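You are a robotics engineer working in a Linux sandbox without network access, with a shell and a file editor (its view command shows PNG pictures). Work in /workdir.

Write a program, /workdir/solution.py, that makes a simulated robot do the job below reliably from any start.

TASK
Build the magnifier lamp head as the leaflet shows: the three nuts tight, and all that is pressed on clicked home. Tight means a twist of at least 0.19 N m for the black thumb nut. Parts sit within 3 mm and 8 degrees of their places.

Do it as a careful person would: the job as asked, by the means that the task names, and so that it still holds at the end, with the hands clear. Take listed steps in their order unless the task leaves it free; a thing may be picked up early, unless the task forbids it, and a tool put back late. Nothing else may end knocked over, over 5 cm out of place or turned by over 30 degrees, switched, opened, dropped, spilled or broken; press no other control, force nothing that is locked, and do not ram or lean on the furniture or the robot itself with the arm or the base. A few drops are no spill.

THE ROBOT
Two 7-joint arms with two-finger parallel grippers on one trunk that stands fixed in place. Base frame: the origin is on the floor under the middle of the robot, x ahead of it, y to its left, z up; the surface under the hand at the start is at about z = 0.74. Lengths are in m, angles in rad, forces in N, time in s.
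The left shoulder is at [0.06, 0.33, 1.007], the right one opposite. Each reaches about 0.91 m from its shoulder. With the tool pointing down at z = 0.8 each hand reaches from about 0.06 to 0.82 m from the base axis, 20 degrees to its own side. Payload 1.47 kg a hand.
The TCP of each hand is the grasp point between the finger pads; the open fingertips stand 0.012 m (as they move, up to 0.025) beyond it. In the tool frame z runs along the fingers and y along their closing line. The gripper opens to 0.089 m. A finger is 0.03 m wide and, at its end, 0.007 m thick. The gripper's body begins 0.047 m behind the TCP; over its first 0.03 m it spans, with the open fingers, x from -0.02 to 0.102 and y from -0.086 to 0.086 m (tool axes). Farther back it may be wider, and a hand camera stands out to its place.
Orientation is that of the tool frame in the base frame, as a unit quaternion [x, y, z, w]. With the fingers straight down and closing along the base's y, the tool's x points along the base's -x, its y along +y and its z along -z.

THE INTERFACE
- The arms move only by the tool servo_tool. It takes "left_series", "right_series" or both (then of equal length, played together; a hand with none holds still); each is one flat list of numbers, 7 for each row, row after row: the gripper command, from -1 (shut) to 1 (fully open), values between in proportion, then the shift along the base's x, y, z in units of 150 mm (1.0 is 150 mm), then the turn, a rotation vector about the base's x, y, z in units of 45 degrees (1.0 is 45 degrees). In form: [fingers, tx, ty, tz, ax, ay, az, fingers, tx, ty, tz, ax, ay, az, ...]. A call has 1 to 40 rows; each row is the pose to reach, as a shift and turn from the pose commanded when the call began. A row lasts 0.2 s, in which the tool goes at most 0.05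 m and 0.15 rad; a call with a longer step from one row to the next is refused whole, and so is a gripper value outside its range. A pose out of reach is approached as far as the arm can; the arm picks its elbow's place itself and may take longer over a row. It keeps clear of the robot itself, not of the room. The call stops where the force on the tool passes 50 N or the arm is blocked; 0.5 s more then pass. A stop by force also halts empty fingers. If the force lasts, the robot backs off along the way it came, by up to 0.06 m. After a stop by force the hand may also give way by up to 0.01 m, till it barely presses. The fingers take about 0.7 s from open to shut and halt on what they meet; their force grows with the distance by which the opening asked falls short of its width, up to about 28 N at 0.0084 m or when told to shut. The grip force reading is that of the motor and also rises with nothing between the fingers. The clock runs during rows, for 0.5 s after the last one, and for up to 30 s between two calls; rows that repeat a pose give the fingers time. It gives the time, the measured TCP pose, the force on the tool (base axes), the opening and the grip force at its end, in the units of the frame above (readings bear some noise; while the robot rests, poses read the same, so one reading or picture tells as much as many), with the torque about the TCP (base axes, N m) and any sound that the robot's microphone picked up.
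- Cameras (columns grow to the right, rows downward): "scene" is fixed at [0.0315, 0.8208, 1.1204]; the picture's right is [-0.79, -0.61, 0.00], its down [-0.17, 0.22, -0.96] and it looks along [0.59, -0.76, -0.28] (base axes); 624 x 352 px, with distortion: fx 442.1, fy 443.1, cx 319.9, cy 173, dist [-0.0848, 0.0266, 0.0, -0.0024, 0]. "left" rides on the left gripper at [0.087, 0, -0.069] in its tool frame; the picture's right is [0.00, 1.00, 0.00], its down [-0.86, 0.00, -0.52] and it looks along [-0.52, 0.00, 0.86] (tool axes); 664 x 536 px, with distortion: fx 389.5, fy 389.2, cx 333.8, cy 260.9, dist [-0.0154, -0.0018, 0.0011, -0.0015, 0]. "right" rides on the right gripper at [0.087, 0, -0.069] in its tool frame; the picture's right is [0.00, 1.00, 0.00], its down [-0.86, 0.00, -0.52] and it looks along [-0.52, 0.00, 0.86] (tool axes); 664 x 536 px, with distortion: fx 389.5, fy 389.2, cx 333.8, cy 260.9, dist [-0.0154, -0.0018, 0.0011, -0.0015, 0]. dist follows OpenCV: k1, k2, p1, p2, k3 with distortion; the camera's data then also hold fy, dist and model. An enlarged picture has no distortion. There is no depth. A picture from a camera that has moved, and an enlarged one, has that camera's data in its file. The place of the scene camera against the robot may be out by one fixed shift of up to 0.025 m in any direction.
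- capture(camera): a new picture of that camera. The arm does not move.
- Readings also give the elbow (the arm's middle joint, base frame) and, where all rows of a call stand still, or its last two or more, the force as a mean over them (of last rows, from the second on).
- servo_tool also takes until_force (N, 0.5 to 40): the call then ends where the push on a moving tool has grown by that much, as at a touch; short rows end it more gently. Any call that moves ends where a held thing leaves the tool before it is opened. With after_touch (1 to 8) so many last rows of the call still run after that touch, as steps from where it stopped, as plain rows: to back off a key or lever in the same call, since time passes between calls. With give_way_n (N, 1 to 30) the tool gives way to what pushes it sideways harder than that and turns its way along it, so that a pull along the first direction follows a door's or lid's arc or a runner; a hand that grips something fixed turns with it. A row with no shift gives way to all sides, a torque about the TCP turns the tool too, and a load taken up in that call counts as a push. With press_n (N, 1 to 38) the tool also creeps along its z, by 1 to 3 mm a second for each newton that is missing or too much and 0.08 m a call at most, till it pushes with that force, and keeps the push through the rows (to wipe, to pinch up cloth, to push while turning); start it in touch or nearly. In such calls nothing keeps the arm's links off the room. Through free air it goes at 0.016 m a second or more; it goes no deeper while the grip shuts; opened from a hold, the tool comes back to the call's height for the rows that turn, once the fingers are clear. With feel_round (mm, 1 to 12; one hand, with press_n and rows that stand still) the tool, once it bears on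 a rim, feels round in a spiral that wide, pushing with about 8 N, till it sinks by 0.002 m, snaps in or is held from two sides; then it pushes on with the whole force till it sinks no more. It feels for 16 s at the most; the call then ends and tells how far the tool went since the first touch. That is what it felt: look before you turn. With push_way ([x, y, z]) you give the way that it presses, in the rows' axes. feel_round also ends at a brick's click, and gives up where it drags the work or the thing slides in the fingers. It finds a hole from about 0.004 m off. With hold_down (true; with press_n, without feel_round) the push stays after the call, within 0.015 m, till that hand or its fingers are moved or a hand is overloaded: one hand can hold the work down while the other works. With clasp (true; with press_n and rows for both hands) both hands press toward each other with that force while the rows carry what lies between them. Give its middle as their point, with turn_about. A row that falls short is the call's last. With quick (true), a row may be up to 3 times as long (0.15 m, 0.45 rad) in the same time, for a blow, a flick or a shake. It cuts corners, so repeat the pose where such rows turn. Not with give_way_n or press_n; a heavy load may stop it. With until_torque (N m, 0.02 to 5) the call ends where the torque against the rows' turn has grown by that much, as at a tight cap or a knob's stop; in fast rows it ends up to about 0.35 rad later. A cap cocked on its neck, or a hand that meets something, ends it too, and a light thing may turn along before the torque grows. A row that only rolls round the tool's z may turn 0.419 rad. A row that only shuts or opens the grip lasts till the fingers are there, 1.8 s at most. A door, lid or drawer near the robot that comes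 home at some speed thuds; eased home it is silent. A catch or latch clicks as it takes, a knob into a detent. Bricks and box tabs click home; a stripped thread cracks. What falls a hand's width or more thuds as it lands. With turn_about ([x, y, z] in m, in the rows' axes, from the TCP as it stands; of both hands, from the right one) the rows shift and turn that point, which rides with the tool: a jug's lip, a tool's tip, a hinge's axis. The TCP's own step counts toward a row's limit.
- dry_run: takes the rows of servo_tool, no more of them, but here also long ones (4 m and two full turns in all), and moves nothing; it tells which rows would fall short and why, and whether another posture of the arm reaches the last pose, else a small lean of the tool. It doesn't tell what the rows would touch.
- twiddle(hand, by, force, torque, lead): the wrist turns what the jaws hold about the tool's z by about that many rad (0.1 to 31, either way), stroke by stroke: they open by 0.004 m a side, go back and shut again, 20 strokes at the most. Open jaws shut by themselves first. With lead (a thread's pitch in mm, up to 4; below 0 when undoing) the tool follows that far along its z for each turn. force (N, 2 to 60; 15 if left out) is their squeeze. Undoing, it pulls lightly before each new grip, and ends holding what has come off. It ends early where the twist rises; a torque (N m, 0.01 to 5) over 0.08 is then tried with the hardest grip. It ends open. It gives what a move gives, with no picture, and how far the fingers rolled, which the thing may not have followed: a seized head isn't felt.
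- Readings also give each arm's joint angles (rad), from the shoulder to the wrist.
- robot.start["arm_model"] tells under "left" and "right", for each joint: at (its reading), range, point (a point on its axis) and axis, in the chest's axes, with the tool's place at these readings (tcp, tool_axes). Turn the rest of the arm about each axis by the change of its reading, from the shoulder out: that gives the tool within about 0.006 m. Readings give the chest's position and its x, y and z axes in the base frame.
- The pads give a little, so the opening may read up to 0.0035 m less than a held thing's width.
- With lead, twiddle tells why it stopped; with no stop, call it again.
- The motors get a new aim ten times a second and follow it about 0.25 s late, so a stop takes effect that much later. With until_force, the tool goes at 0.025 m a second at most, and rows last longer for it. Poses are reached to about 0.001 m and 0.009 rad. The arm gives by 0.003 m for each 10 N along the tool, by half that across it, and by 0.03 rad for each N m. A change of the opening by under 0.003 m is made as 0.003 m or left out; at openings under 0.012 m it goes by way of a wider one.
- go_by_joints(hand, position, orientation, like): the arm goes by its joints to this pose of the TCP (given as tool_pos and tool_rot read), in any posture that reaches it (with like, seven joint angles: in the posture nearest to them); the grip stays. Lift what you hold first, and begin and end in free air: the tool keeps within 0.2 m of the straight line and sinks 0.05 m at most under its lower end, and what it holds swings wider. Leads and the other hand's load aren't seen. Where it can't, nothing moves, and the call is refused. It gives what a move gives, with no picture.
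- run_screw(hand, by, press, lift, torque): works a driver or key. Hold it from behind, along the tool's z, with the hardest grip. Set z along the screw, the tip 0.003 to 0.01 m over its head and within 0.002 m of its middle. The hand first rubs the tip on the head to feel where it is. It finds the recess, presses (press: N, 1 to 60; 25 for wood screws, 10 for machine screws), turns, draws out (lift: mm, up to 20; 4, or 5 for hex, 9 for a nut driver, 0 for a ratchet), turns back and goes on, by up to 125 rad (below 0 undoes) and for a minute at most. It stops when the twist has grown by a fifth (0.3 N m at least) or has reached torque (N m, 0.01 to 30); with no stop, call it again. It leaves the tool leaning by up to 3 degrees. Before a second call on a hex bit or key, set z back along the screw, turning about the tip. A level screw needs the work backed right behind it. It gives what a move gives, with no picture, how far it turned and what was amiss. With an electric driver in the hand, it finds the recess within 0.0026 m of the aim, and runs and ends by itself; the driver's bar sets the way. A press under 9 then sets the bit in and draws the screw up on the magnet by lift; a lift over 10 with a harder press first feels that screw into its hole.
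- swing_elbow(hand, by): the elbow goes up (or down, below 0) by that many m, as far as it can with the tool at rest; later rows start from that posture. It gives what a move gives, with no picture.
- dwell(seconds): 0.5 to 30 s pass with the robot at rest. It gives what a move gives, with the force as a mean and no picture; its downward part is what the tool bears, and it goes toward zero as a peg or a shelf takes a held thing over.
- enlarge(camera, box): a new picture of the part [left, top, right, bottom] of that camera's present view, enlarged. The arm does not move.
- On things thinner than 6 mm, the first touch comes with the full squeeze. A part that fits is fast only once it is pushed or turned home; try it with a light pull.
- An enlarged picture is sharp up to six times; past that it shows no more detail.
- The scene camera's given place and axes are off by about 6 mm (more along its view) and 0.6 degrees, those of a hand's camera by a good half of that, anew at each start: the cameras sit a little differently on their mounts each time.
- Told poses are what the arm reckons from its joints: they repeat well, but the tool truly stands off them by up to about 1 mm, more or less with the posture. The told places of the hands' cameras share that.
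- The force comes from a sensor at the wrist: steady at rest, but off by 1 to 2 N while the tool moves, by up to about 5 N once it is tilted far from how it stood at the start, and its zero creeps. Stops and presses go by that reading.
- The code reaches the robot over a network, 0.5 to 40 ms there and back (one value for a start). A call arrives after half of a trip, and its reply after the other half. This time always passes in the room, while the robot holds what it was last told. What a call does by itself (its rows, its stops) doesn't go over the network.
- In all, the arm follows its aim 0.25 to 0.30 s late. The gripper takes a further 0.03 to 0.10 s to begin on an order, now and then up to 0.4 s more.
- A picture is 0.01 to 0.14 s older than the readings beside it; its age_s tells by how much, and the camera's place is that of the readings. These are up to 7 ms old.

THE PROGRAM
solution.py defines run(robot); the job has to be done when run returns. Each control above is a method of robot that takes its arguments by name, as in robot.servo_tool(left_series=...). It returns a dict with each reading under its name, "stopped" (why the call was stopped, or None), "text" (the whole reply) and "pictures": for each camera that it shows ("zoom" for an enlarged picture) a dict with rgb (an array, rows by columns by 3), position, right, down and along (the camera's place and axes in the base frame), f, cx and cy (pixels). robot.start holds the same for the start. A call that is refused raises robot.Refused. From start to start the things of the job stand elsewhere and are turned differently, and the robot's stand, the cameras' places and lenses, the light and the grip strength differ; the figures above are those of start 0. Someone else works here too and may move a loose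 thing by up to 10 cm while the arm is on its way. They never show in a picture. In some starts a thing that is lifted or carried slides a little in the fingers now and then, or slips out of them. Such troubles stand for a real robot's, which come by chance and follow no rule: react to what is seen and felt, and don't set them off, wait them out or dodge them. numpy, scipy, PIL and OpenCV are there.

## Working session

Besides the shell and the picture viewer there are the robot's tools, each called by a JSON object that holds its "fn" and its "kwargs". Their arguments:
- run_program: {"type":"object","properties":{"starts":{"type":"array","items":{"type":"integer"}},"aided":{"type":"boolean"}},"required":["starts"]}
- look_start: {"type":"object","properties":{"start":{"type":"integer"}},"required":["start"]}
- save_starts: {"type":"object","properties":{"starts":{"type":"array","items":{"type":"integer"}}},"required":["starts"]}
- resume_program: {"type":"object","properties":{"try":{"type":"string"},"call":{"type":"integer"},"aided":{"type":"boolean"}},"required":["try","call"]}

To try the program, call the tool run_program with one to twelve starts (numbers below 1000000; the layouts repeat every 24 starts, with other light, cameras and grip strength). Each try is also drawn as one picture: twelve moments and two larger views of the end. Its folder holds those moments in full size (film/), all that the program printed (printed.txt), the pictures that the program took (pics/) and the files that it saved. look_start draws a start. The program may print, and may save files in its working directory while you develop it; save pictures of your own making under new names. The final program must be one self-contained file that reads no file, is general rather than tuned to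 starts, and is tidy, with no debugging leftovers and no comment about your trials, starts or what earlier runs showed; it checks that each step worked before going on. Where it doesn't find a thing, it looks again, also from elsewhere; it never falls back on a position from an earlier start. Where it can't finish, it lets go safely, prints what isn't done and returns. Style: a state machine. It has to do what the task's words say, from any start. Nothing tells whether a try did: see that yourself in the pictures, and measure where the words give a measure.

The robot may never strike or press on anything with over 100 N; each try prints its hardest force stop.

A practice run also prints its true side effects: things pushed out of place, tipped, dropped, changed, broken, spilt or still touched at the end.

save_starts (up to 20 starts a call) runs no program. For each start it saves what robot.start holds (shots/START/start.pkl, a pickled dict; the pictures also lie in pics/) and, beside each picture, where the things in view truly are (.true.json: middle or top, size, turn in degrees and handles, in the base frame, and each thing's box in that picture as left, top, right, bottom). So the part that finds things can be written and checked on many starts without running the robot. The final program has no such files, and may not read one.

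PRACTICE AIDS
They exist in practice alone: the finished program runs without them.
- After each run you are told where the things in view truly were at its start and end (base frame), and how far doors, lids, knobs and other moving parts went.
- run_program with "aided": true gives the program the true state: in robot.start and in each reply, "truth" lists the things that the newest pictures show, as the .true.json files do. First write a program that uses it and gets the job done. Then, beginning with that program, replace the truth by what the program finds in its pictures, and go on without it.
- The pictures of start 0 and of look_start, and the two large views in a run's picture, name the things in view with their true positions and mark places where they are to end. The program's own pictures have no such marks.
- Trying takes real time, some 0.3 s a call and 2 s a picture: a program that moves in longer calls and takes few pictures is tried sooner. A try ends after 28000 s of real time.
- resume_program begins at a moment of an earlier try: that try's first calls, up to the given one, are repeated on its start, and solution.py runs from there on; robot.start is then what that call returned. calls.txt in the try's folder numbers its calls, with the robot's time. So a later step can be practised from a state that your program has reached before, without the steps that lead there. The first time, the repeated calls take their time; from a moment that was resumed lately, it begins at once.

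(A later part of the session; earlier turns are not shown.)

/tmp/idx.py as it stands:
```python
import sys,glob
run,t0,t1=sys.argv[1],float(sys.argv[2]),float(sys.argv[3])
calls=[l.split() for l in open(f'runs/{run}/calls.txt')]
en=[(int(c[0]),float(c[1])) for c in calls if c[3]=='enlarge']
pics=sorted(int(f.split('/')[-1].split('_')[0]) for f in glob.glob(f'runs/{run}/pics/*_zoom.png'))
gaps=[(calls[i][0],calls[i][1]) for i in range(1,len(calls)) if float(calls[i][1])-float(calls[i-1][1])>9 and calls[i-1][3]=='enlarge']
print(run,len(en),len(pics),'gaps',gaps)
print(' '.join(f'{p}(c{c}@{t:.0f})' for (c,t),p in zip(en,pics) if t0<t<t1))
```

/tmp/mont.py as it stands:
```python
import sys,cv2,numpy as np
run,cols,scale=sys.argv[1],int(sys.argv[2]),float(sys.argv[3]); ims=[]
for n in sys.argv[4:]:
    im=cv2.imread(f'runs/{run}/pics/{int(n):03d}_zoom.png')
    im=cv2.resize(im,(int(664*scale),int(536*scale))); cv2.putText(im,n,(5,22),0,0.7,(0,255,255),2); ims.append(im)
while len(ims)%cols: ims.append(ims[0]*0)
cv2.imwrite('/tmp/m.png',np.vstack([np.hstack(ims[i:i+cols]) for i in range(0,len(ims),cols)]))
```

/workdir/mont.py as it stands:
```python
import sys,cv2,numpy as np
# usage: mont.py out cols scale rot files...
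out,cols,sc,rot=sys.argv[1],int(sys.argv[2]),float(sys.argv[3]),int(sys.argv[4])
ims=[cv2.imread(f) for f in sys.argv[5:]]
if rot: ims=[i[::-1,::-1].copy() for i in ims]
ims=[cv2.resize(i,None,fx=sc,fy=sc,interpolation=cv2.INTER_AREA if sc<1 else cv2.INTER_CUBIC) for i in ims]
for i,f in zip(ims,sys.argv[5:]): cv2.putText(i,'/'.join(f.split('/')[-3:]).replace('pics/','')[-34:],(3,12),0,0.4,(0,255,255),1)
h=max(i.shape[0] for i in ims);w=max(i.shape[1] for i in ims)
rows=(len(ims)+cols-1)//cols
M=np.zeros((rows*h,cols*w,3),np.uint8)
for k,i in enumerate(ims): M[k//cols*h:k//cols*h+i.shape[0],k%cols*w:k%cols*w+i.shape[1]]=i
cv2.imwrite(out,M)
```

{"fn": "run_program", "kwargs": {"starts": [68,69,70,71,72,73,74,75,76,86,90,91], "aided": false}}

```text
start 68: the program ran to its end; ended at 2746 s after 2153 calls; force stops 0; side effects: none; picture: runs/050_start68/film.png
truly, at the start (base frame, m): cushion ring middle [0.639, -0.389, 0.754], turned 114.0 degrees; magnifier lens middle [0.509, -0.414, 0.757], turned -18.0 degrees; clamp ring middle [0.741, -0.233, 0.756], turned -90.0 degrees; black thumb nut middle [0.471, -0.126, 0.747], turned 37.0 degrees; black thumb nut middle [0.782, -0.421, 0.757], turned -61.0 degrees; black thumb nut middle [0.764, -0.349, 0.757], turned -88.0 degrees; yellow bulb unit middle [0.577, 0.088, 0.759], turned 113.0 degrees; yellow bulb unit middle [0.565, 0.327, 0.759], turned -162.0 degrees; yellow bulb unit middle [0.53, 0.314, 0.759], turned 72.0 degrees; purple bulb unit middle [0.503, 0.172, 0.759], turned 108.0 degrees; purple bulb unit middle [0.683, 0.082, 0.759], turned -96.0 degrees; purple bulb unit middle [0.594, 0.369, 0.749], turned -104.0 degrees; lamp driver middle [0.521, -0.199, 0.76],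 turned 161.0 degrees; red plug-in fuse middle [0.606, -0.268, 0.759], turned -90.0 degrees; neck hood middle [0.769, 0.037, 0.768], turned -90.0 degrees; dimmer knob middle [0.769, -0.121, 0.758], turned -90.0 degrees
truly, at the end (base frame, m): magnifier lens middle [0.601, -0.041, 0.774], turned 13.0 degrees; clamp ring middle [0.611, -0.041, 0.788], turned -91.0 degrees; black thumb nut middle [0.57, -0.093, 0.792], turned 10.0 degrees; black thumb nut middle [0.661, -0.043, 0.792], turned -69.0 degrees; black thumb nut middle [0.572, 0.011, 0.792], turned -77.0 degrees; yellow bulb unit middle [0.599, -0.125, 0.767], turned 94.0 degrees; yellow bulb unit middle [0.529, 0.002, 0.767], turned 162.0 degrees; yellow bulb unit middle [0.674, -0.001, 0.767], turned 42.0 degrees; purple bulb unit middle [0.673, -0.085, 0.767], turned 88.0 degrees; purple bulb unit middle [0.603, 0.043, 0.767], turned -106.0 degrees; purple bulb unit middle [0.527, -0.082, 0.767], turned -143.0 degrees; lamp driver middle [0.732, -0.044, 0.769], turned 89.0 degrees; neck hood middle [0.744, -0.045, 0.777], turned -91.0 degrees; dimmer knob middle [0.744, -0.045, 0.794], turned -80.0 degrees; diffuser ring middle [0.601, -0.041, 0.782], turned -121.0 degrees; blue plug middle [0.58, -0.639, 0.746], turned 90.0 degrees
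INSPECT: the thumb nut is not where it was
The lamp head is built.

start 69: the program ran to its end; ended at 2749 s after 2137 calls; force stops 0; side effects: none; picture: runs/050_start69/film.png
truly, at the start (base frame, m): cushion ring middle [0.756, -0.28, 0.754], turned -101.0 degrees; magnifier lens middle [0.627, -0.26, 0.757], turned -171.0 degrees; clamp ring middle [0.741, -0.133, 0.756], turned -90.0 degrees; black thumb nut middle [0.533, -0.325, 0.757], turned 53.0 degrees; black thumb nut middle [0.521, -0.099, 0.757], turned 25.0 degrees; black thumb nut middle [0.501, -0.271, 0.757], turned 52.0 degrees; yellow bulb unit middle [0.587, 0.192, 0.759], turned 100.0 degrees; yellow bulb unit middle [0.685, 0.188, 0.759], turned 90.0 degrees; yellow bulb unit middle [0.508, 0.327, 0.759], turned -81.0 degrees; purple bulb unit middle [0.487, 0.395, 0.759], turned 106.0 degrees; purple bulb unit middle [0.467, 0.453, 0.749], turned 93.0 degrees; purple bulb unit middle [0.553, 0.477, 0.749], turned 118.0 degrees; lamp driver middle [0.489, -0.173, 0.76], turned 80.0 degrees; red plug-in fuse middle [0.65, -0.167, 0.755], turned -78.0 degrees; neck hood middle [0.769, 0.137, 0.768], turned -90.0 degrees; dimmer knob middle [0.769, -0.021, 0.758], turned -90.0 degrees
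truly, at the end (base frame, m): cushion ring middle [0.6, 0.058, 0.762], turned -70.0 degrees; magnifier lens middle [0.601, 0.058, 0.774], turned -141.0 degrees; clamp ring middle [0.611, 0.058, 0.788], turned -91.0 degrees; black thumb nut middle [0.571, 0.11, 0.792], turned 74.0 degrees; black thumb nut middle [0.57, 0.006, 0.792], turned 6.0 degrees; black thumb nut middle [0.661, 0.057, 0.792], turned 47.0 degrees; yellow bulb unit middle [0.6, -0.026, 0.767], turned 81.0 degrees; yellow bulb unit middle [0.528, 0.1, 0.767], turned 83.0 degrees; yellow bulb unit middle [0.674, 0.099, 0.767], turned -105.0 degrees; purple bulb unit middle [0.601, 0.142, 0.767], turned 81.0 degrees; purple bulb unit middle [0.673, 0.015, 0.767], turned -88.0 degrees; purple bulb unit middle [0.527, 0.016, 0.767], turned 61.0 degrees; red plug-in fuse middle [0.764, 0.056, 0.768], turned 89.0 degrees; neck hood middle [0.744, 0.056, 0.777], turned -91.0 degrees; dimmer knob middle [0.744, 0.056, 0.794], turned -92.0 degrees; diffuser ring middle [0.601, 0.058, 0.782], turned -121.0 degrees
PICK: the right hand is held up on its way
The lamp head is built.

start 70: the program ran to its end; ended at 2500 s after 2020 calls; force stops 0; side effects: none; picture: runs/050_start70/film.png
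truly, at the start (base frame, m): cushion ring middle [0.787, -0.355, 0.754], turned 20.0 degrees; magnifier lens middle [0.646, -0.343, 0.757], turned -42.0 degrees; clamp ring middle [0.741, -0.183, 0.756], turned -90.0 degrees; black thumb nut middle [0.468, -0.009, 0.747], turned 162.0 degrees; black thumb nut middle [0.561, -0.134, 0.757], turned -38.0 degrees; black thumb nut middle [0.496, -0.269, 0.757], turned -12.0 degrees; yellow bulb unit middle [0.539, 0.147, 0.759], turned -90.0 degrees; yellow bulb unit middle [0.539, 0.328, 0.759], turned 73.0 degrees; yellow bulb unit middle [0.475, 0.403, 0.749], turned 152.0 degrees; purple bulb unit middle [0.493, 0.326, 0.759], turned 21.0 degrees; purple bulb unit middle [0.636, 0.22, 0.759], turned 15.0 degrees; purple bulb unit middle [0.507, 0.282, 0.759], turned -98.0 degrees; lamp driver middle [0.606, -0.153, 0.76], turned -90.0 degrees; red plug-in fuse middle [0.585, -0.243, 0.755], turned -59.0 degrees; neck hood middle [0.476, 0.182, 0.766], turned -164.0 degrees; dimmer knob middle [0.654, -0.172, 0.758], turned 160.0 degrees
truly, at the end (base frame, m): magnifier lens middle [0.601, 0.01, 0.774], turned -12.0 degrees; clamp ring middle [0.612, 0.01, 0.788], turned -91.0 degrees; black thumb nut middle [0.571, 0.063, 0.792], turned 160.0 degrees; black thumb nut middle [0.57, -0.041, 0.792], turned -60.0 degrees; black thumb nut middle [0.661, 0.009, 0.792], turned -21.0 degrees; yellow bulb unit middle [0.674, 0.051, 0.767], turned -59.0 degrees; yellow bulb unit middle [0.6, -0.074, 0.767], turned 65.0 degrees; yellow bulb unit middle [0.529, 0.053, 0.767], turned 105.0 degrees; purple bulb unit middle [0.602, 0.094, 0.767], turned -1.0 degrees; purple bulb unit middle [0.673, -0.033, 0.767], turned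 -1.0 degrees; purple bulb unit middle [0.527, -0.031, 0.767], turned -136.0 degrees; lamp driver middle [0.732, 0.008, 0.769], turned -90.0 degrees; neck hood middle [0.744, 0.008, 0.777], turned -91.0 degrees; dimmer knob middle [0.744, 0.008, 0.794], turned 174.0 degrees; diffuser ring middle [0.601, 0.01, 0.782], turned -30.0 degrees; blue plug middle [0.58, -0.589, 0.746], turned 90.0 degrees
The lamp head is built.

start 71: the program ran to its end; ended at 2959 s after 2377 calls; force stops 0; side effects: none; picture: runs/050_start71/film.png
truly, at the start (base frame, m): cushion ring middle [0.685, -0.392, 0.754], turned -141.0 degrees; magnifier lens middle [0.418, -0.391, 0.757], turned -169.0 degrees; clamp ring middle [0.641, -0.233, 0.756], turned -90.0 degrees; black thumb nut middle [0.373, -0.103, 0.747], turned -142.0 degrees; black thumb nut middle [0.401, -0.231, 0.757], turned 22.0 degrees; black thumb nut middle [0.549, -0.295, 0.757], turned -106.0 degrees; yellow bulb unit middle [0.439, 0.097, 0.759], turned -90.0 degrees; yellow bulb unit middle [0.392, 0.219, 0.759], turned -30.0 degrees; yellow bulb unit middle [0.476, 0.372, 0.749], turned -52.0 degrees; purple bulb unit middle [0.367, 0.045, 0.749], turned 62.0 degrees; purple bulb unit middle [0.429, 0.372, 0.749], turned 120.0 degrees; purple bulb unit middle [0.429, 0.268, 0.759], turned 91.0 degrees; lamp driver middle [0.583, -0.46, 0.755], turned 79.0 degrees; red plug-in fuse middle [0.42, -0.305, 0.755], turned -143.0 degrees; neck hood middle [0.669, 0.037, 0.768], turned -90.0 degrees; dimmer knob middle [0.669, -0.121, 0.758], turned -90.0 degrees
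truly, at the end (base frame, m): magnifier lens middle [0.512, -0.037, 0.774], turned -165.0 degrees; clamp ring middle [0.523, -0.037, 0.788], turned -93.0 degrees; black thumb nut middle [0.484, 0.016, 0.792], turned -171.0 degrees; black thumb nut middle [0.572, -0.04, 0.792], turned -4.0 degrees; black thumb nut middle [0.48, -0.088, 0.792], turned -95.0 degrees; yellow bulb unit middle [0.441, 0.008, 0.767], turned -97.0 degrees; yellow bulb unit middle [0.586, 0.002, 0.767], turned -39.0 degrees; yellow bulb unit middle [0.509, -0.121, 0.767], turned -59.0 degrees; purple bulb unit middle [0.438, -0.076, 0.767], turned -67.0 degrees; purple bulb unit middle [0.515, 0.047, 0.767], turned -58.0 degrees; purple bulb unit middle [0.583, -0.082, 0.767], turned 65.0 degrees; neck hood middle [0.655, -0.043, 0.777], turned -93.0 degrees; dimmer knob middle [0.655, -0.043, 0.794], turned -81.0 degrees; diffuser ring middle [0.512, -0.037, 0.782], turned -119.0 degrees; blue plug middle [0.48, -0.639, 0.746], turned 90.0 degrees; blue plug middle [0.48, -0.681, 0.746], turned 90.0 degrees
The lamp head is built.

start 72: the program ran to its end; ended at 2649 s after 2081 calls; force stops 0; side effects: none; picture: runs/050_start72/film.png
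truly, at the start (base frame, m): cushion ring middle [0.712, -0.314, 0.754], turned -44.0 degrees; magnifier lens middle [0.526, -0.309, 0.757], turned 35.0 degrees; clamp ring middle [0.741, -0.133, 0.756], turned -90.0 degrees; black thumb nut middle [0.473, 0.191, 0.752], turned 92.0 degrees; black thumb nut middle [0.467, -0.019, 0.747], turned 45.0 degrees; black thumb nut middle [0.567, -0.191, 0.757], turned -98.0 degrees; yellow bulb unit middle [0.539, 0.197, 0.759], turned -90.0 degrees; yellow bulb unit middle [0.626, 0.469, 0.749], turned -40.0 degrees; yellow bulb unit middle [0.502, 0.287, 0.759], turned 111.0 degrees; purple bulb unit middle [0.489, 0.345, 0.759], turned -44.0 degrees; purple bulb unit middle [0.509, 0.425, 0.759], turned 92.0 degrees; purple bulb unit middle [0.552, 0.475, 0.749], turned -154.0 degrees; lamp driver middle [0.612, -0.116, 0.76], turned 119.0 degrees; red plug-in fuse middle [0.669, -0.23, 0.755], turned -160.0 degrees; neck hood middle [0.769, 0.137, 0.768], turned -90.0 degrees; dimmer knob middle [0.769, -0.021, 0.758], turned -90.0 degrees
truly, at the end (base frame, m): magnifier lens middle [0.603, 0.06, 0.774], turned 59.0 degrees; clamp ring middle [0.613, 0.06, 0.788], turned -92.0 degrees; black thumb nut middle [0.574, 0.113, 0.792], turned 23.0 degrees; black thumb nut middle [0.662, 0.059, 0.792], turned 17.0 degrees; black thumb nut middle [0.571, 0.009, 0.792], turned -104.0 degrees; yellow bulb unit middle [0.531, 0.104, 0.767], turned -98.0 degrees; yellow bulb unit middle [0.6, -0.024, 0.767], turned -95.0 degrees; yellow bulb unit middle [0.676, 0.1, 0.767], turned 103.0 degrees; purple bulb unit middle [0.529, 0.02, 0.767], turned -78.0 degrees; purple bulb unit middle [0.604, 0.144, 0.767], turned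 55.0 degrees; purple bulb unit middle [0.674, 0.016, 0.767], turned -117.0 degrees; lamp driver middle [0.733, 0.057, 0.769], turned 89.0 degrees; red plug-in fuse middle [0.765, 0.056, 0.768], turned 89.0 degrees; neck hood middle [0.745, 0.057, 0.777], turned -91.0 degrees; dimmer knob middle [0.745, 0.057, 0.794], turned -80.0 degrees; diffuser ring middle [0.602, 0.06, 0.782], turned 153.0 degrees
INSPECT: the yellow bulb unit is not where it was
The lamp head is built.

start 73: the program ran to its end; ended at 2518 s after 1970 calls; force stops 0; side effects: none; picture: runs/050_start73/film.png
truly, at the start (base frame, m): cushion ring middle [0.789, -0.276, 0.754], turned -128.0 degrees; magnifier lens middle [0.636, -0.3, 0.757], turned -66.0 degrees; clamp ring middle [0.741, -0.133, 0.756], turned -90.0 degrees; black thumb nut middle [0.541, -0.093, 0.757], turned 5.0 degrees; black thumb nut middle [0.476, 0.037, 0.749], turned 29.0 degrees; black thumb nut middle [0.63, -0.188, 0.757], turned 158.0 degrees; yellow bulb unit middle [0.564, 0.212, 0.759], turned -55.0 degrees; yellow bulb unit middle [0.488, 0.293, 0.759], turned -17.0 degrees; yellow bulb unit middle [0.522, 0.344, 0.759], turned -173.0 degrees; purple bulb unit middle [0.565, 0.258, 0.759], turned 56.0 degrees; purple bulb unit middle [0.496, 0.422, 0.759], turned -84.0 degrees; purple bulb unit middle [0.472, 0.343, 0.749], turned -66.0 degrees; lamp driver middle [0.63, -0.093, 0.76], turned -118.0 degrees; red plug-in fuse middle [0.548, -0.252, 0.755], turned -62.0 degrees; neck hood middle [0.769, 0.137, 0.768], turned -90.0 degrees; dimmer knob middle [0.769, -0.021, 0.758], turned -90.0 degrees
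truly, at the end (base frame, m): cushion ring middle [0.601, 0.059, 0.762], turned -99.0 degrees; magnifier lens middle [0.601, 0.06, 0.774], turned -27.0 degrees; clamp ring middle [0.612, 0.06, 0.788], turned -90.0 degrees; black thumb nut middle [0.571, 0.111, 0.792], turned -2.0 degrees; black thumb nut middle [0.661, 0.06, 0.792], turned 26.0 degrees; black thumb nut middle [0.572, 0.007, 0.792], turned 152.0 degrees; yellow bulb unit middle [0.602, -0.024, 0.767], turned -70.0 degrees; yellow bulb unit middle [0.673, 0.102, 0.767], turned -29.0 degrees; yellow bulb unit middle [0.528, 0.101, 0.767], turned 160.0 degrees; purple bulb unit middle [0.674, 0.018, 0.767], turned 42.0 degrees; purple bulb unit middle [0.6, 0.144, 0.767], turned -106.0 degrees; purple bulb unit middle [0.529, 0.017, 0.767], turned 139.0 degrees; lamp driver middle [0.732, 0.061, 0.769], turned -89.0 degrees; neck hood middle [0.744, 0.061, 0.777], turned -90.0 degrees; dimmer knob middle [0.744, 0.061, 0.794], turned -82.0 degrees; diffuser ring middle [0.601, 0.06, 0.782], turned -107.0 degrees
The lamp head is built.

start 74: the program ran to its end; ended at 2728 s after 2196 calls; force stops 0; side effects: none; picture: runs/050_start74/film.png
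truly, at the start (base frame, m): cushion ring middle [0.746, -0.273, 0.754], turned -90.0 degrees; magnifier lens middle [0.601, -0.279, 0.757], turned 58.0 degrees; clamp ring middle [0.741, -0.133, 0.756], turned -90.0 degrees; black thumb nut middle [0.471, -0.248, 0.752], turned -90.0 degrees; black thumb nut middle [0.531, -0.143, 0.757], turned -90.0 degrees; black thumb nut middle [0.502, -0.185, 0.757], turned -54.0 degrees; yellow bulb unit middle [0.567, 0.191, 0.759], turned -72.0 degrees; yellow bulb unit middle [0.495, 0.474, 0.749], turned 31.0 degrees; yellow bulb unit middle [0.468, 0.436, 0.749], turned 89.0 degrees; purple bulb unit middle [0.466, 0.089, 0.749], turned 167.0 degrees; purple bulb unit middle [0.537, 0.467, 0.749], turned 92.0 degrees; purple bulb unit middle [0.521, 0.388, 0.759], turned 19.0 degrees; lamp driver middle [0.828, -0.268, 0.756], turned 121.0 degrees; red plug-in fuse middle [0.498, -0.301, 0.755], turned 154.0 degrees; neck hood middle [0.769, 0.137, 0.768], turned -90.0 degrees; dimmer knob middle [0.769, -0.021, 0.758], turned -90.0 degrees
truly, at the end (base frame, m): cushion ring middle [0.603, 0.059, 0.762], turned -64.0 degrees; magnifier lens middle [0.604, 0.06, 0.774], turned 83.0 degrees; clamp ring middle [0.613, 0.059, 0.788], turned -91.0 degrees; black thumb nut middle [0.573, 0.007, 0.792], turned -49.0 degrees; black thumb nut middle [0.574, 0.111, 0.792], turned -89.0 degrees; black thumb nut middle [0.664, 0.059, 0.792], turned -61.0 degrees; yellow bulb unit middle [0.603, -0.025, 0.767], turned -91.0 degrees; yellow bulb unit middle [0.531, 0.101, 0.767], turned -105.0 degrees; yellow bulb unit middle [0.677, 0.101, 0.767], turned -21.0 degrees; purple bulb unit middle [0.531, 0.017, 0.767], turned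 44.0 degrees; purple bulb unit middle [0.604, 0.143, 0.767], turned 57.0 degrees; purple bulb unit middle [0.676, 0.017, 0.767], turned -16.0 degrees; lamp driver middle [0.735, 0.058, 0.769], turned 90.0 degrees; neck hood middle [0.747, 0.058, 0.777], turned -90.0 degrees; dimmer knob middle [0.747, 0.058, 0.794], turned -88.0 degrees; diffuser ring middle [0.604, 0.059, 0.782], turned 149.0 degrees
The lamp head is built.

start 75: the program ran to its end; ended at 2974 s after 2336 calls; force stops 0; side effects: none; picture: runs/050_start75/film.png
truly, at the start (base frame, m): cushion ring middle [0.785, -0.181, 0.754], turned 164.0 degrees; magnifier lens middle [0.621, -0.173, 0.757], turned -90.0 degrees; clamp ring middle [0.741, -0.033, 0.756], turned -90.0 degrees; black thumb nut middle [0.503, 0.025, 0.757], turned 44.0 degrees; black thumb nut middle [0.531, -0.043, 0.757], turned -90.0 degrees; black thumb nut middle [0.504, -0.104, 0.757], turned -65.0 degrees; yellow bulb unit middle [0.648, 0.307, 0.759], turned -165.0 degrees; yellow bulb unit middle [0.505, 0.402, 0.759], turned -180.0 degrees; yellow bulb unit middle [0.466, 0.391, 0.749], turned -95.0 degrees; purple bulb unit middle [0.496, 0.519, 0.759], turned -160.0 degrees; purple bulb unit middle [0.539, 0.473, 0.759], turned -27.0 degrees; purple bulb unit middle [0.49, 0.582, 0.749], turned 8.0 degrees; lamp driver middle [0.594, 0.021, 0.76], turned 30.0 degrees; red plug-in fuse middle [0.606, -0.068, 0.759], turned -90.0 degrees; neck hood middle [0.769, 0.237, 0.768], turned -90.0 degrees; dimmer knob middle [0.645, -0.034, 0.758], turned -127.0 degrees
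truly, at the end (base frame, m): cushion ring middle [0.598, 0.161, 0.762], turned -169.0 degrees; magnifier lens middle [0.598, 0.161, 0.774], turned -61.0 degrees; clamp ring middle [0.608, 0.161, 0.788], turned -91.0 degrees; black thumb nut middle [0.569, 0.214, 0.792], turned 45.0 degrees; black thumb nut middle [0.658, 0.16, 0.792], turned -115.0 degrees; black thumb nut middle [0.567, 0.11, 0.792], turned -72.0 degrees; yellow bulb unit middle [0.526, 0.204, 0.767], turned -172.0 degrees; yellow bulb unit middle [0.671, 0.202, 0.767], turned 169.0 degrees; yellow bulb unit middle [0.597, 0.077, 0.767], turned -156.0 degrees; purple bulb unit middle [0.67, 0.118, 0.767], turned 161.0 degrees; purple bulb unit middle [0.599, 0.245, 0.767], turned -48.0 degrees; purple bulb unit middle [0.525, 0.12, 0.767], turned -69.0 degrees; lamp driver middle [0.729, 0.159, 0.769], turned 89.0 degrees; red plug-in fuse middle [0.761, 0.159, 0.768], turned -91.0 degrees; neck hood middle [0.741, 0.159, 0.777], turned -91.0 degrees; dimmer knob middle [0.741, 0.159, 0.794], turned -123.0 degrees
PICK: the right hand did not get where it was sent
PICK: the right hand did not get where it was sent
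ALIGN: the lamp driver has moved in the fingers
ALIGN: the diffuser ring has moved in the fingers
PICK: the left hand did not get where it was sent
The lamp head is built.

start 76: the program ran to its end; ended at 2787 s after 2202 calls; force stops 0; side effects: none; picture: runs/050_start76/film.png
truly, at the start (base frame, m): cushion ring middle [0.74, -0.235, 0.754], turned 90.0 degrees; magnifier lens middle [0.621, -0.223, 0.757], turned -90.0 degrees; clamp ring middle [0.741, -0.083, 0.756], turned -90.0 degrees; black thumb nut middle [0.561, -0.04, 0.757], turned -86.0 degrees; black thumb nut middle [0.569, -0.305, 0.749], turned 17.0 degrees; black thumb nut middle [0.606, -0.126, 0.757], turned -21.0 degrees; yellow bulb unit middle [0.539, 0.247, 0.759], turned -90.0 degrees; yellow bulb unit middle [0.647, 0.504, 0.759], turned -136.0 degrees; yellow bulb unit middle [0.488, 0.237, 0.759], turned 155.0 degrees; purple bulb unit middle [0.473, 0.334, 0.749], turned 47.0 degrees; purple bulb unit middle [0.496, 0.463, 0.759], turned -162.0 degrees; purple bulb unit middle [0.489, 0.375, 0.759], turned -97.0 degrees; lamp driver middle [0.466, -0.096, 0.75], turned 80.0 degrees; red plug-in fuse middle [0.537, -0.099, 0.755], turned -1.0 degrees; neck hood middle [0.769, 0.187, 0.768], turned -90.0 degrees; dimmer knob middle [0.474, 0.099, 0.752], turned -12.0 degrees
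truly, at the end (base frame, m): cushion ring middle [0.6, 0.111, 0.762], turned 112.0 degrees; magnifier lens middle [0.601, 0.112, 0.774], turned -60.0 degrees; clamp ring middle [0.611, 0.111, 0.788], turned -90.0 degrees; black thumb nut middle [0.66, 0.111, 0.792], turned -108.0 degrees; black thumb nut middle [0.571, 0.163, 0.792], turned 75.0 degrees; black thumb nut middle [0.57, 0.059, 0.792], turned -30.0 degrees; yellow bulb unit middle [0.528, 0.154, 0.767], turned -99.0 degrees; yellow bulb unit middle [0.6, 0.027, 0.767], turned -179.0 degrees; yellow bulb unit middle [0.673, 0.153, 0.767], turned 146.0 degrees; purple bulb unit middle [0.601, 0.195, 0.767], turned 22.0 degrees; purple bulb unit middle [0.528, 0.07, 0.767], turned 157.0 degrees; purple bulb unit middle [0.673, 0.069, 0.767], turned -86.0 degrees; lamp driver middle [0.731, 0.111, 0.769], turned 90.0 degrees; red plug-in fuse middle [0.763, 0.11, 0.768], turned 90.0 degrees; neck hood middle [0.743, 0.11, 0.777], turned -90.0 degrees; dimmer knob middle [0.743, 0.11, 0.794], turned 6.0 degrees
ALIGN: the neck hood has moved in the fingers
The lamp head is built.

start 86: the program ran to its end; ended at 2817 s after 2189 calls; force stops 0; side effects: none; picture: runs/050_start86/film.png
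truly, at the start (base frame, m): cushion ring middle [0.791, -0.268, 0.754], turned 175.0 degrees; magnifier lens middle [0.527, -0.292, 0.757], turned -23.0 degrees; clamp ring middle [0.741, -0.133, 0.756], turned -90.0 degrees; black thumb nut middle [0.478, -0.175, 0.752], turned 106.0 degrees; black thumb nut middle [0.469, -0.107, 0.747], turned -138.0 degrees; black thumb nut middle [0.625, -0.192, 0.757], turned -80.0 degrees; yellow bulb unit middle [0.577, 0.184, 0.759], turned 164.0 degrees; yellow bulb unit middle [0.467, 0.096, 0.749], turned 172.0 degrees; purple bulb unit middle [0.549, 0.282, 0.759], turned 11.0 degrees; purple bulb unit middle [0.469, 0.208, 0.749], turned -88.0 degrees; purple bulb unit middle [0.491, 0.404, 0.759], turned 138.0 degrees; lamp driver middle [0.667, -0.339, 0.76], turned -2.0 degrees; red plug-in fuse middle [0.711, -0.227, 0.755], turned 26.0 degrees; neck hood middle [0.769, 0.137, 0.768], turned -90.0 degrees; dimmer knob middle [0.769, -0.021, 0.758], turned -90.0 degrees; diffuser ring middle [0.696, 0.319, 0.759], turned -90.0 degrees
truly, at the end (base frame, m): cushion ring middle [0.604, 0.059, 0.762], turned -149.0 degrees; magnifier lens middle [0.604, 0.059, 0.774], turned 3.0 degrees; clamp ring middle [0.615, 0.059, 0.788], turned -90.0 degrees; black thumb nut middle [0.574, 0.111, 0.792], turned -141.0 degrees; black thumb nut middle [0.574, 0.007, 0.792], turned -155.0 degrees; black thumb nut middle [0.664, 0.059, 0.792], turned -91.0 degrees; yellow bulb unit middle [0.604, -0.025, 0.767], turned 145.0 degrees; yellow bulb unit middle [0.531, 0.102, 0.767], turned -53.0 degrees; yellow bulb unit middle [0.677, 0.101, 0.767], turned 90.0 degrees; purple bulb unit middle [0.677, 0.017, 0.767], turned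 -9.0 degrees; purple bulb unit middle [0.604, 0.143, 0.767], turned 74.0 degrees; purple bulb unit middle [0.531, 0.018, 0.767], turned 90.0 degrees; red plug-in fuse middle [0.767, 0.058, 0.768], turned 89.0 degrees; neck hood middle [0.747, 0.059, 0.777], turned -90.0 degrees; dimmer knob middle [0.747, 0.059, 0.794], turned -86.0 degrees; diffuser ring middle [0.604, 0.059, 0.782], turned -107.0 degrees
The lamp head is built.

start 90: the program ran to its end; ended at 2788 s after 2174 calls; force stops 0; side effects: none; picture: runs/050_start90/film.png
truly, at the start (base frame, m): cushion ring middle [0.8, -0.276, 0.754], turned -145.0 degrees; magnifier lens middle [0.518, -0.291, 0.757], turned 52.0 degrees; clamp ring middle [0.741, -0.133, 0.756], turned -90.0 degrees; black thumb nut middle [0.629, -0.135, 0.757], turned -57.0 degrees; black thumb nut middle [0.473, -0.107, 0.747], turned -143.0 degrees; black thumb nut middle [0.656, -0.216, 0.757], turned 94.0 degrees; yellow bulb unit middle [0.539, 0.197, 0.759], turned -90.0 degrees; yellow bulb unit middle [0.474, 0.183, 0.749], turned 134.0 degrees; yellow bulb unit middle [0.46, 0.249, 0.749], turned 89.0 degrees; purple bulb unit middle [0.488, 0.318, 0.759], turned 39.0 degrees; purple bulb unit middle [0.493, 0.416, 0.759], turned -136.0 degrees; purple bulb unit middle [0.548, 0.482, 0.749], turned -4.0 degrees; lamp driver middle [0.586, -0.079, 0.76], turned -104.0 degrees; red plug-in fuse middle [0.645, -0.274, 0.755], turned 68.0 degrees; neck hood middle [0.769, 0.137, 0.768], turned -90.0 degrees; dimmer knob middle [0.469, 0.069, 0.748], turned -104.0 degrees
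truly, at the end (base frame, m): cushion ring middle [0.602, 0.058, 0.762], turned -115.0 degrees; magnifier lens middle [0.603, 0.058, 0.774], turned 78.0 degrees; clamp ring middle [0.614, 0.058, 0.788], turned -90.0 degrees; black thumb nut middle [0.572, 0.006, 0.792], turned -62.0 degrees; black thumb nut middle [0.663, 0.057, 0.792], turned -168.0 degrees; black thumb nut middle [0.573, 0.11, 0.792], turned 99.0 degrees; yellow bulb unit middle [0.53, 0.1, 0.767], turned -94.0 degrees; yellow bulb unit middle [0.602, -0.026, 0.767], turned 41.0 degrees; yellow bulb unit middle [0.676, 0.099, 0.767], turned -149.0 degrees; purple bulb unit middle [0.603, 0.142, 0.767], turned 25.0 degrees; purple bulb unit middle [0.53, 0.016, 0.767], turned 177.0 degrees; purple bulb unit middle [0.675, 0.015, 0.767], turned -101.0 degrees; lamp driver middle [0.734, 0.057, 0.769], turned -90.0 degrees; neck hood middle [0.746, 0.057, 0.777], turned -91.0 degrees; dimmer knob middle [0.746, 0.057, 0.794], turned -90.0 degrees; diffuser ring middle [0.603, 0.058, 0.782], turned -126.0 degrees
The lamp head is built.

start 91: the program ran to its end; ended at 2679 s after 2106 calls; force stops 0; side effects: none; picture: runs/050_start91/film.png
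truly, at the start (base frame, m): cushion ring middle [0.621, -0.4, 0.754], turned -88.0 degrees; magnifier lens middle [0.418, -0.387, 0.757], turned 79.0 degrees; clamp ring middle [0.641, -0.233, 0.756], turned -90.0 degrees; black thumb nut middle [0.553, -0.234, 0.757], turned 106.0 degrees; black thumb nut middle [0.372, -0.195, 0.747], turned -104.0 degrees; black thumb nut middle [0.403, -0.294, 0.757], turned -8.0 degrees; yellow bulb unit middle [0.439, 0.097, 0.759], turned -90.0 degrees; yellow bulb unit middle [0.413, 0.292, 0.759], turned -96.0 degrees; yellow bulb unit middle [0.53, 0.377, 0.749], turned -1.0 degrees; purple bulb unit middle [0.39, 0.355, 0.759], turned -27.0 degrees; purple bulb unit middle [0.371, 0.279, 0.749], turned -27.0 degrees; purple bulb unit middle [0.372, 0.169, 0.749], turned -89.0 degrees; lamp driver middle [0.356, -0.098, 0.75], turned 121.0 degrees; red plug-in fuse middle [0.694, -0.329, 0.755], turned -137.0 degrees; neck hood middle [0.669, 0.037, 0.768], turned -90.0 degrees; dimmer knob middle [0.669, -0.121, 0.758], turned -90.0 degrees
truly, at the end (base frame, m): cushion ring middle [0.505, -0.041, 0.762], turned -44.0 degrees; magnifier lens middle [0.505, -0.041, 0.774], turned 119.0 degrees; clamp ring middle [0.515, -0.041, 0.788], turned -91.0 degrees; black thumb nut middle [0.474, -0.092, 0.792], turned 99.0 degrees; black thumb nut middle [0.476, 0.012, 0.792], turned -111.0 degrees; black thumb nut middle [0.565, -0.042, 0.792], turned -16.0 degrees; yellow bulb unit middle [0.503, -0.125, 0.767], turned -106.0 degrees; yellow bulb unit middle [0.433, 0.003, 0.767], turned -135.0 degrees; yellow bulb unit middle [0.578, -0.001, 0.767], turned -23.0 degrees; purple bulb unit middle [0.577, -0.085,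 0.767], turned -76.0 degrees; purple bulb unit middle [0.431, -0.081, 0.767], turned -172.0 degrees; purple bulb unit middle [0.507, 0.043, 0.767], turned 86.0 degrees; lamp driver middle [0.636, -0.044, 0.769], turned 89.0 degrees; red plug-in fuse middle [0.668, -0.045, 0.768], turned 89.0 degrees; neck hood middle [0.648, -0.044, 0.777], turned -91.0 degrees; dimmer knob middle [0.648, -0.044, 0.794], turned -84.0 degrees
The lamp head is built.
```

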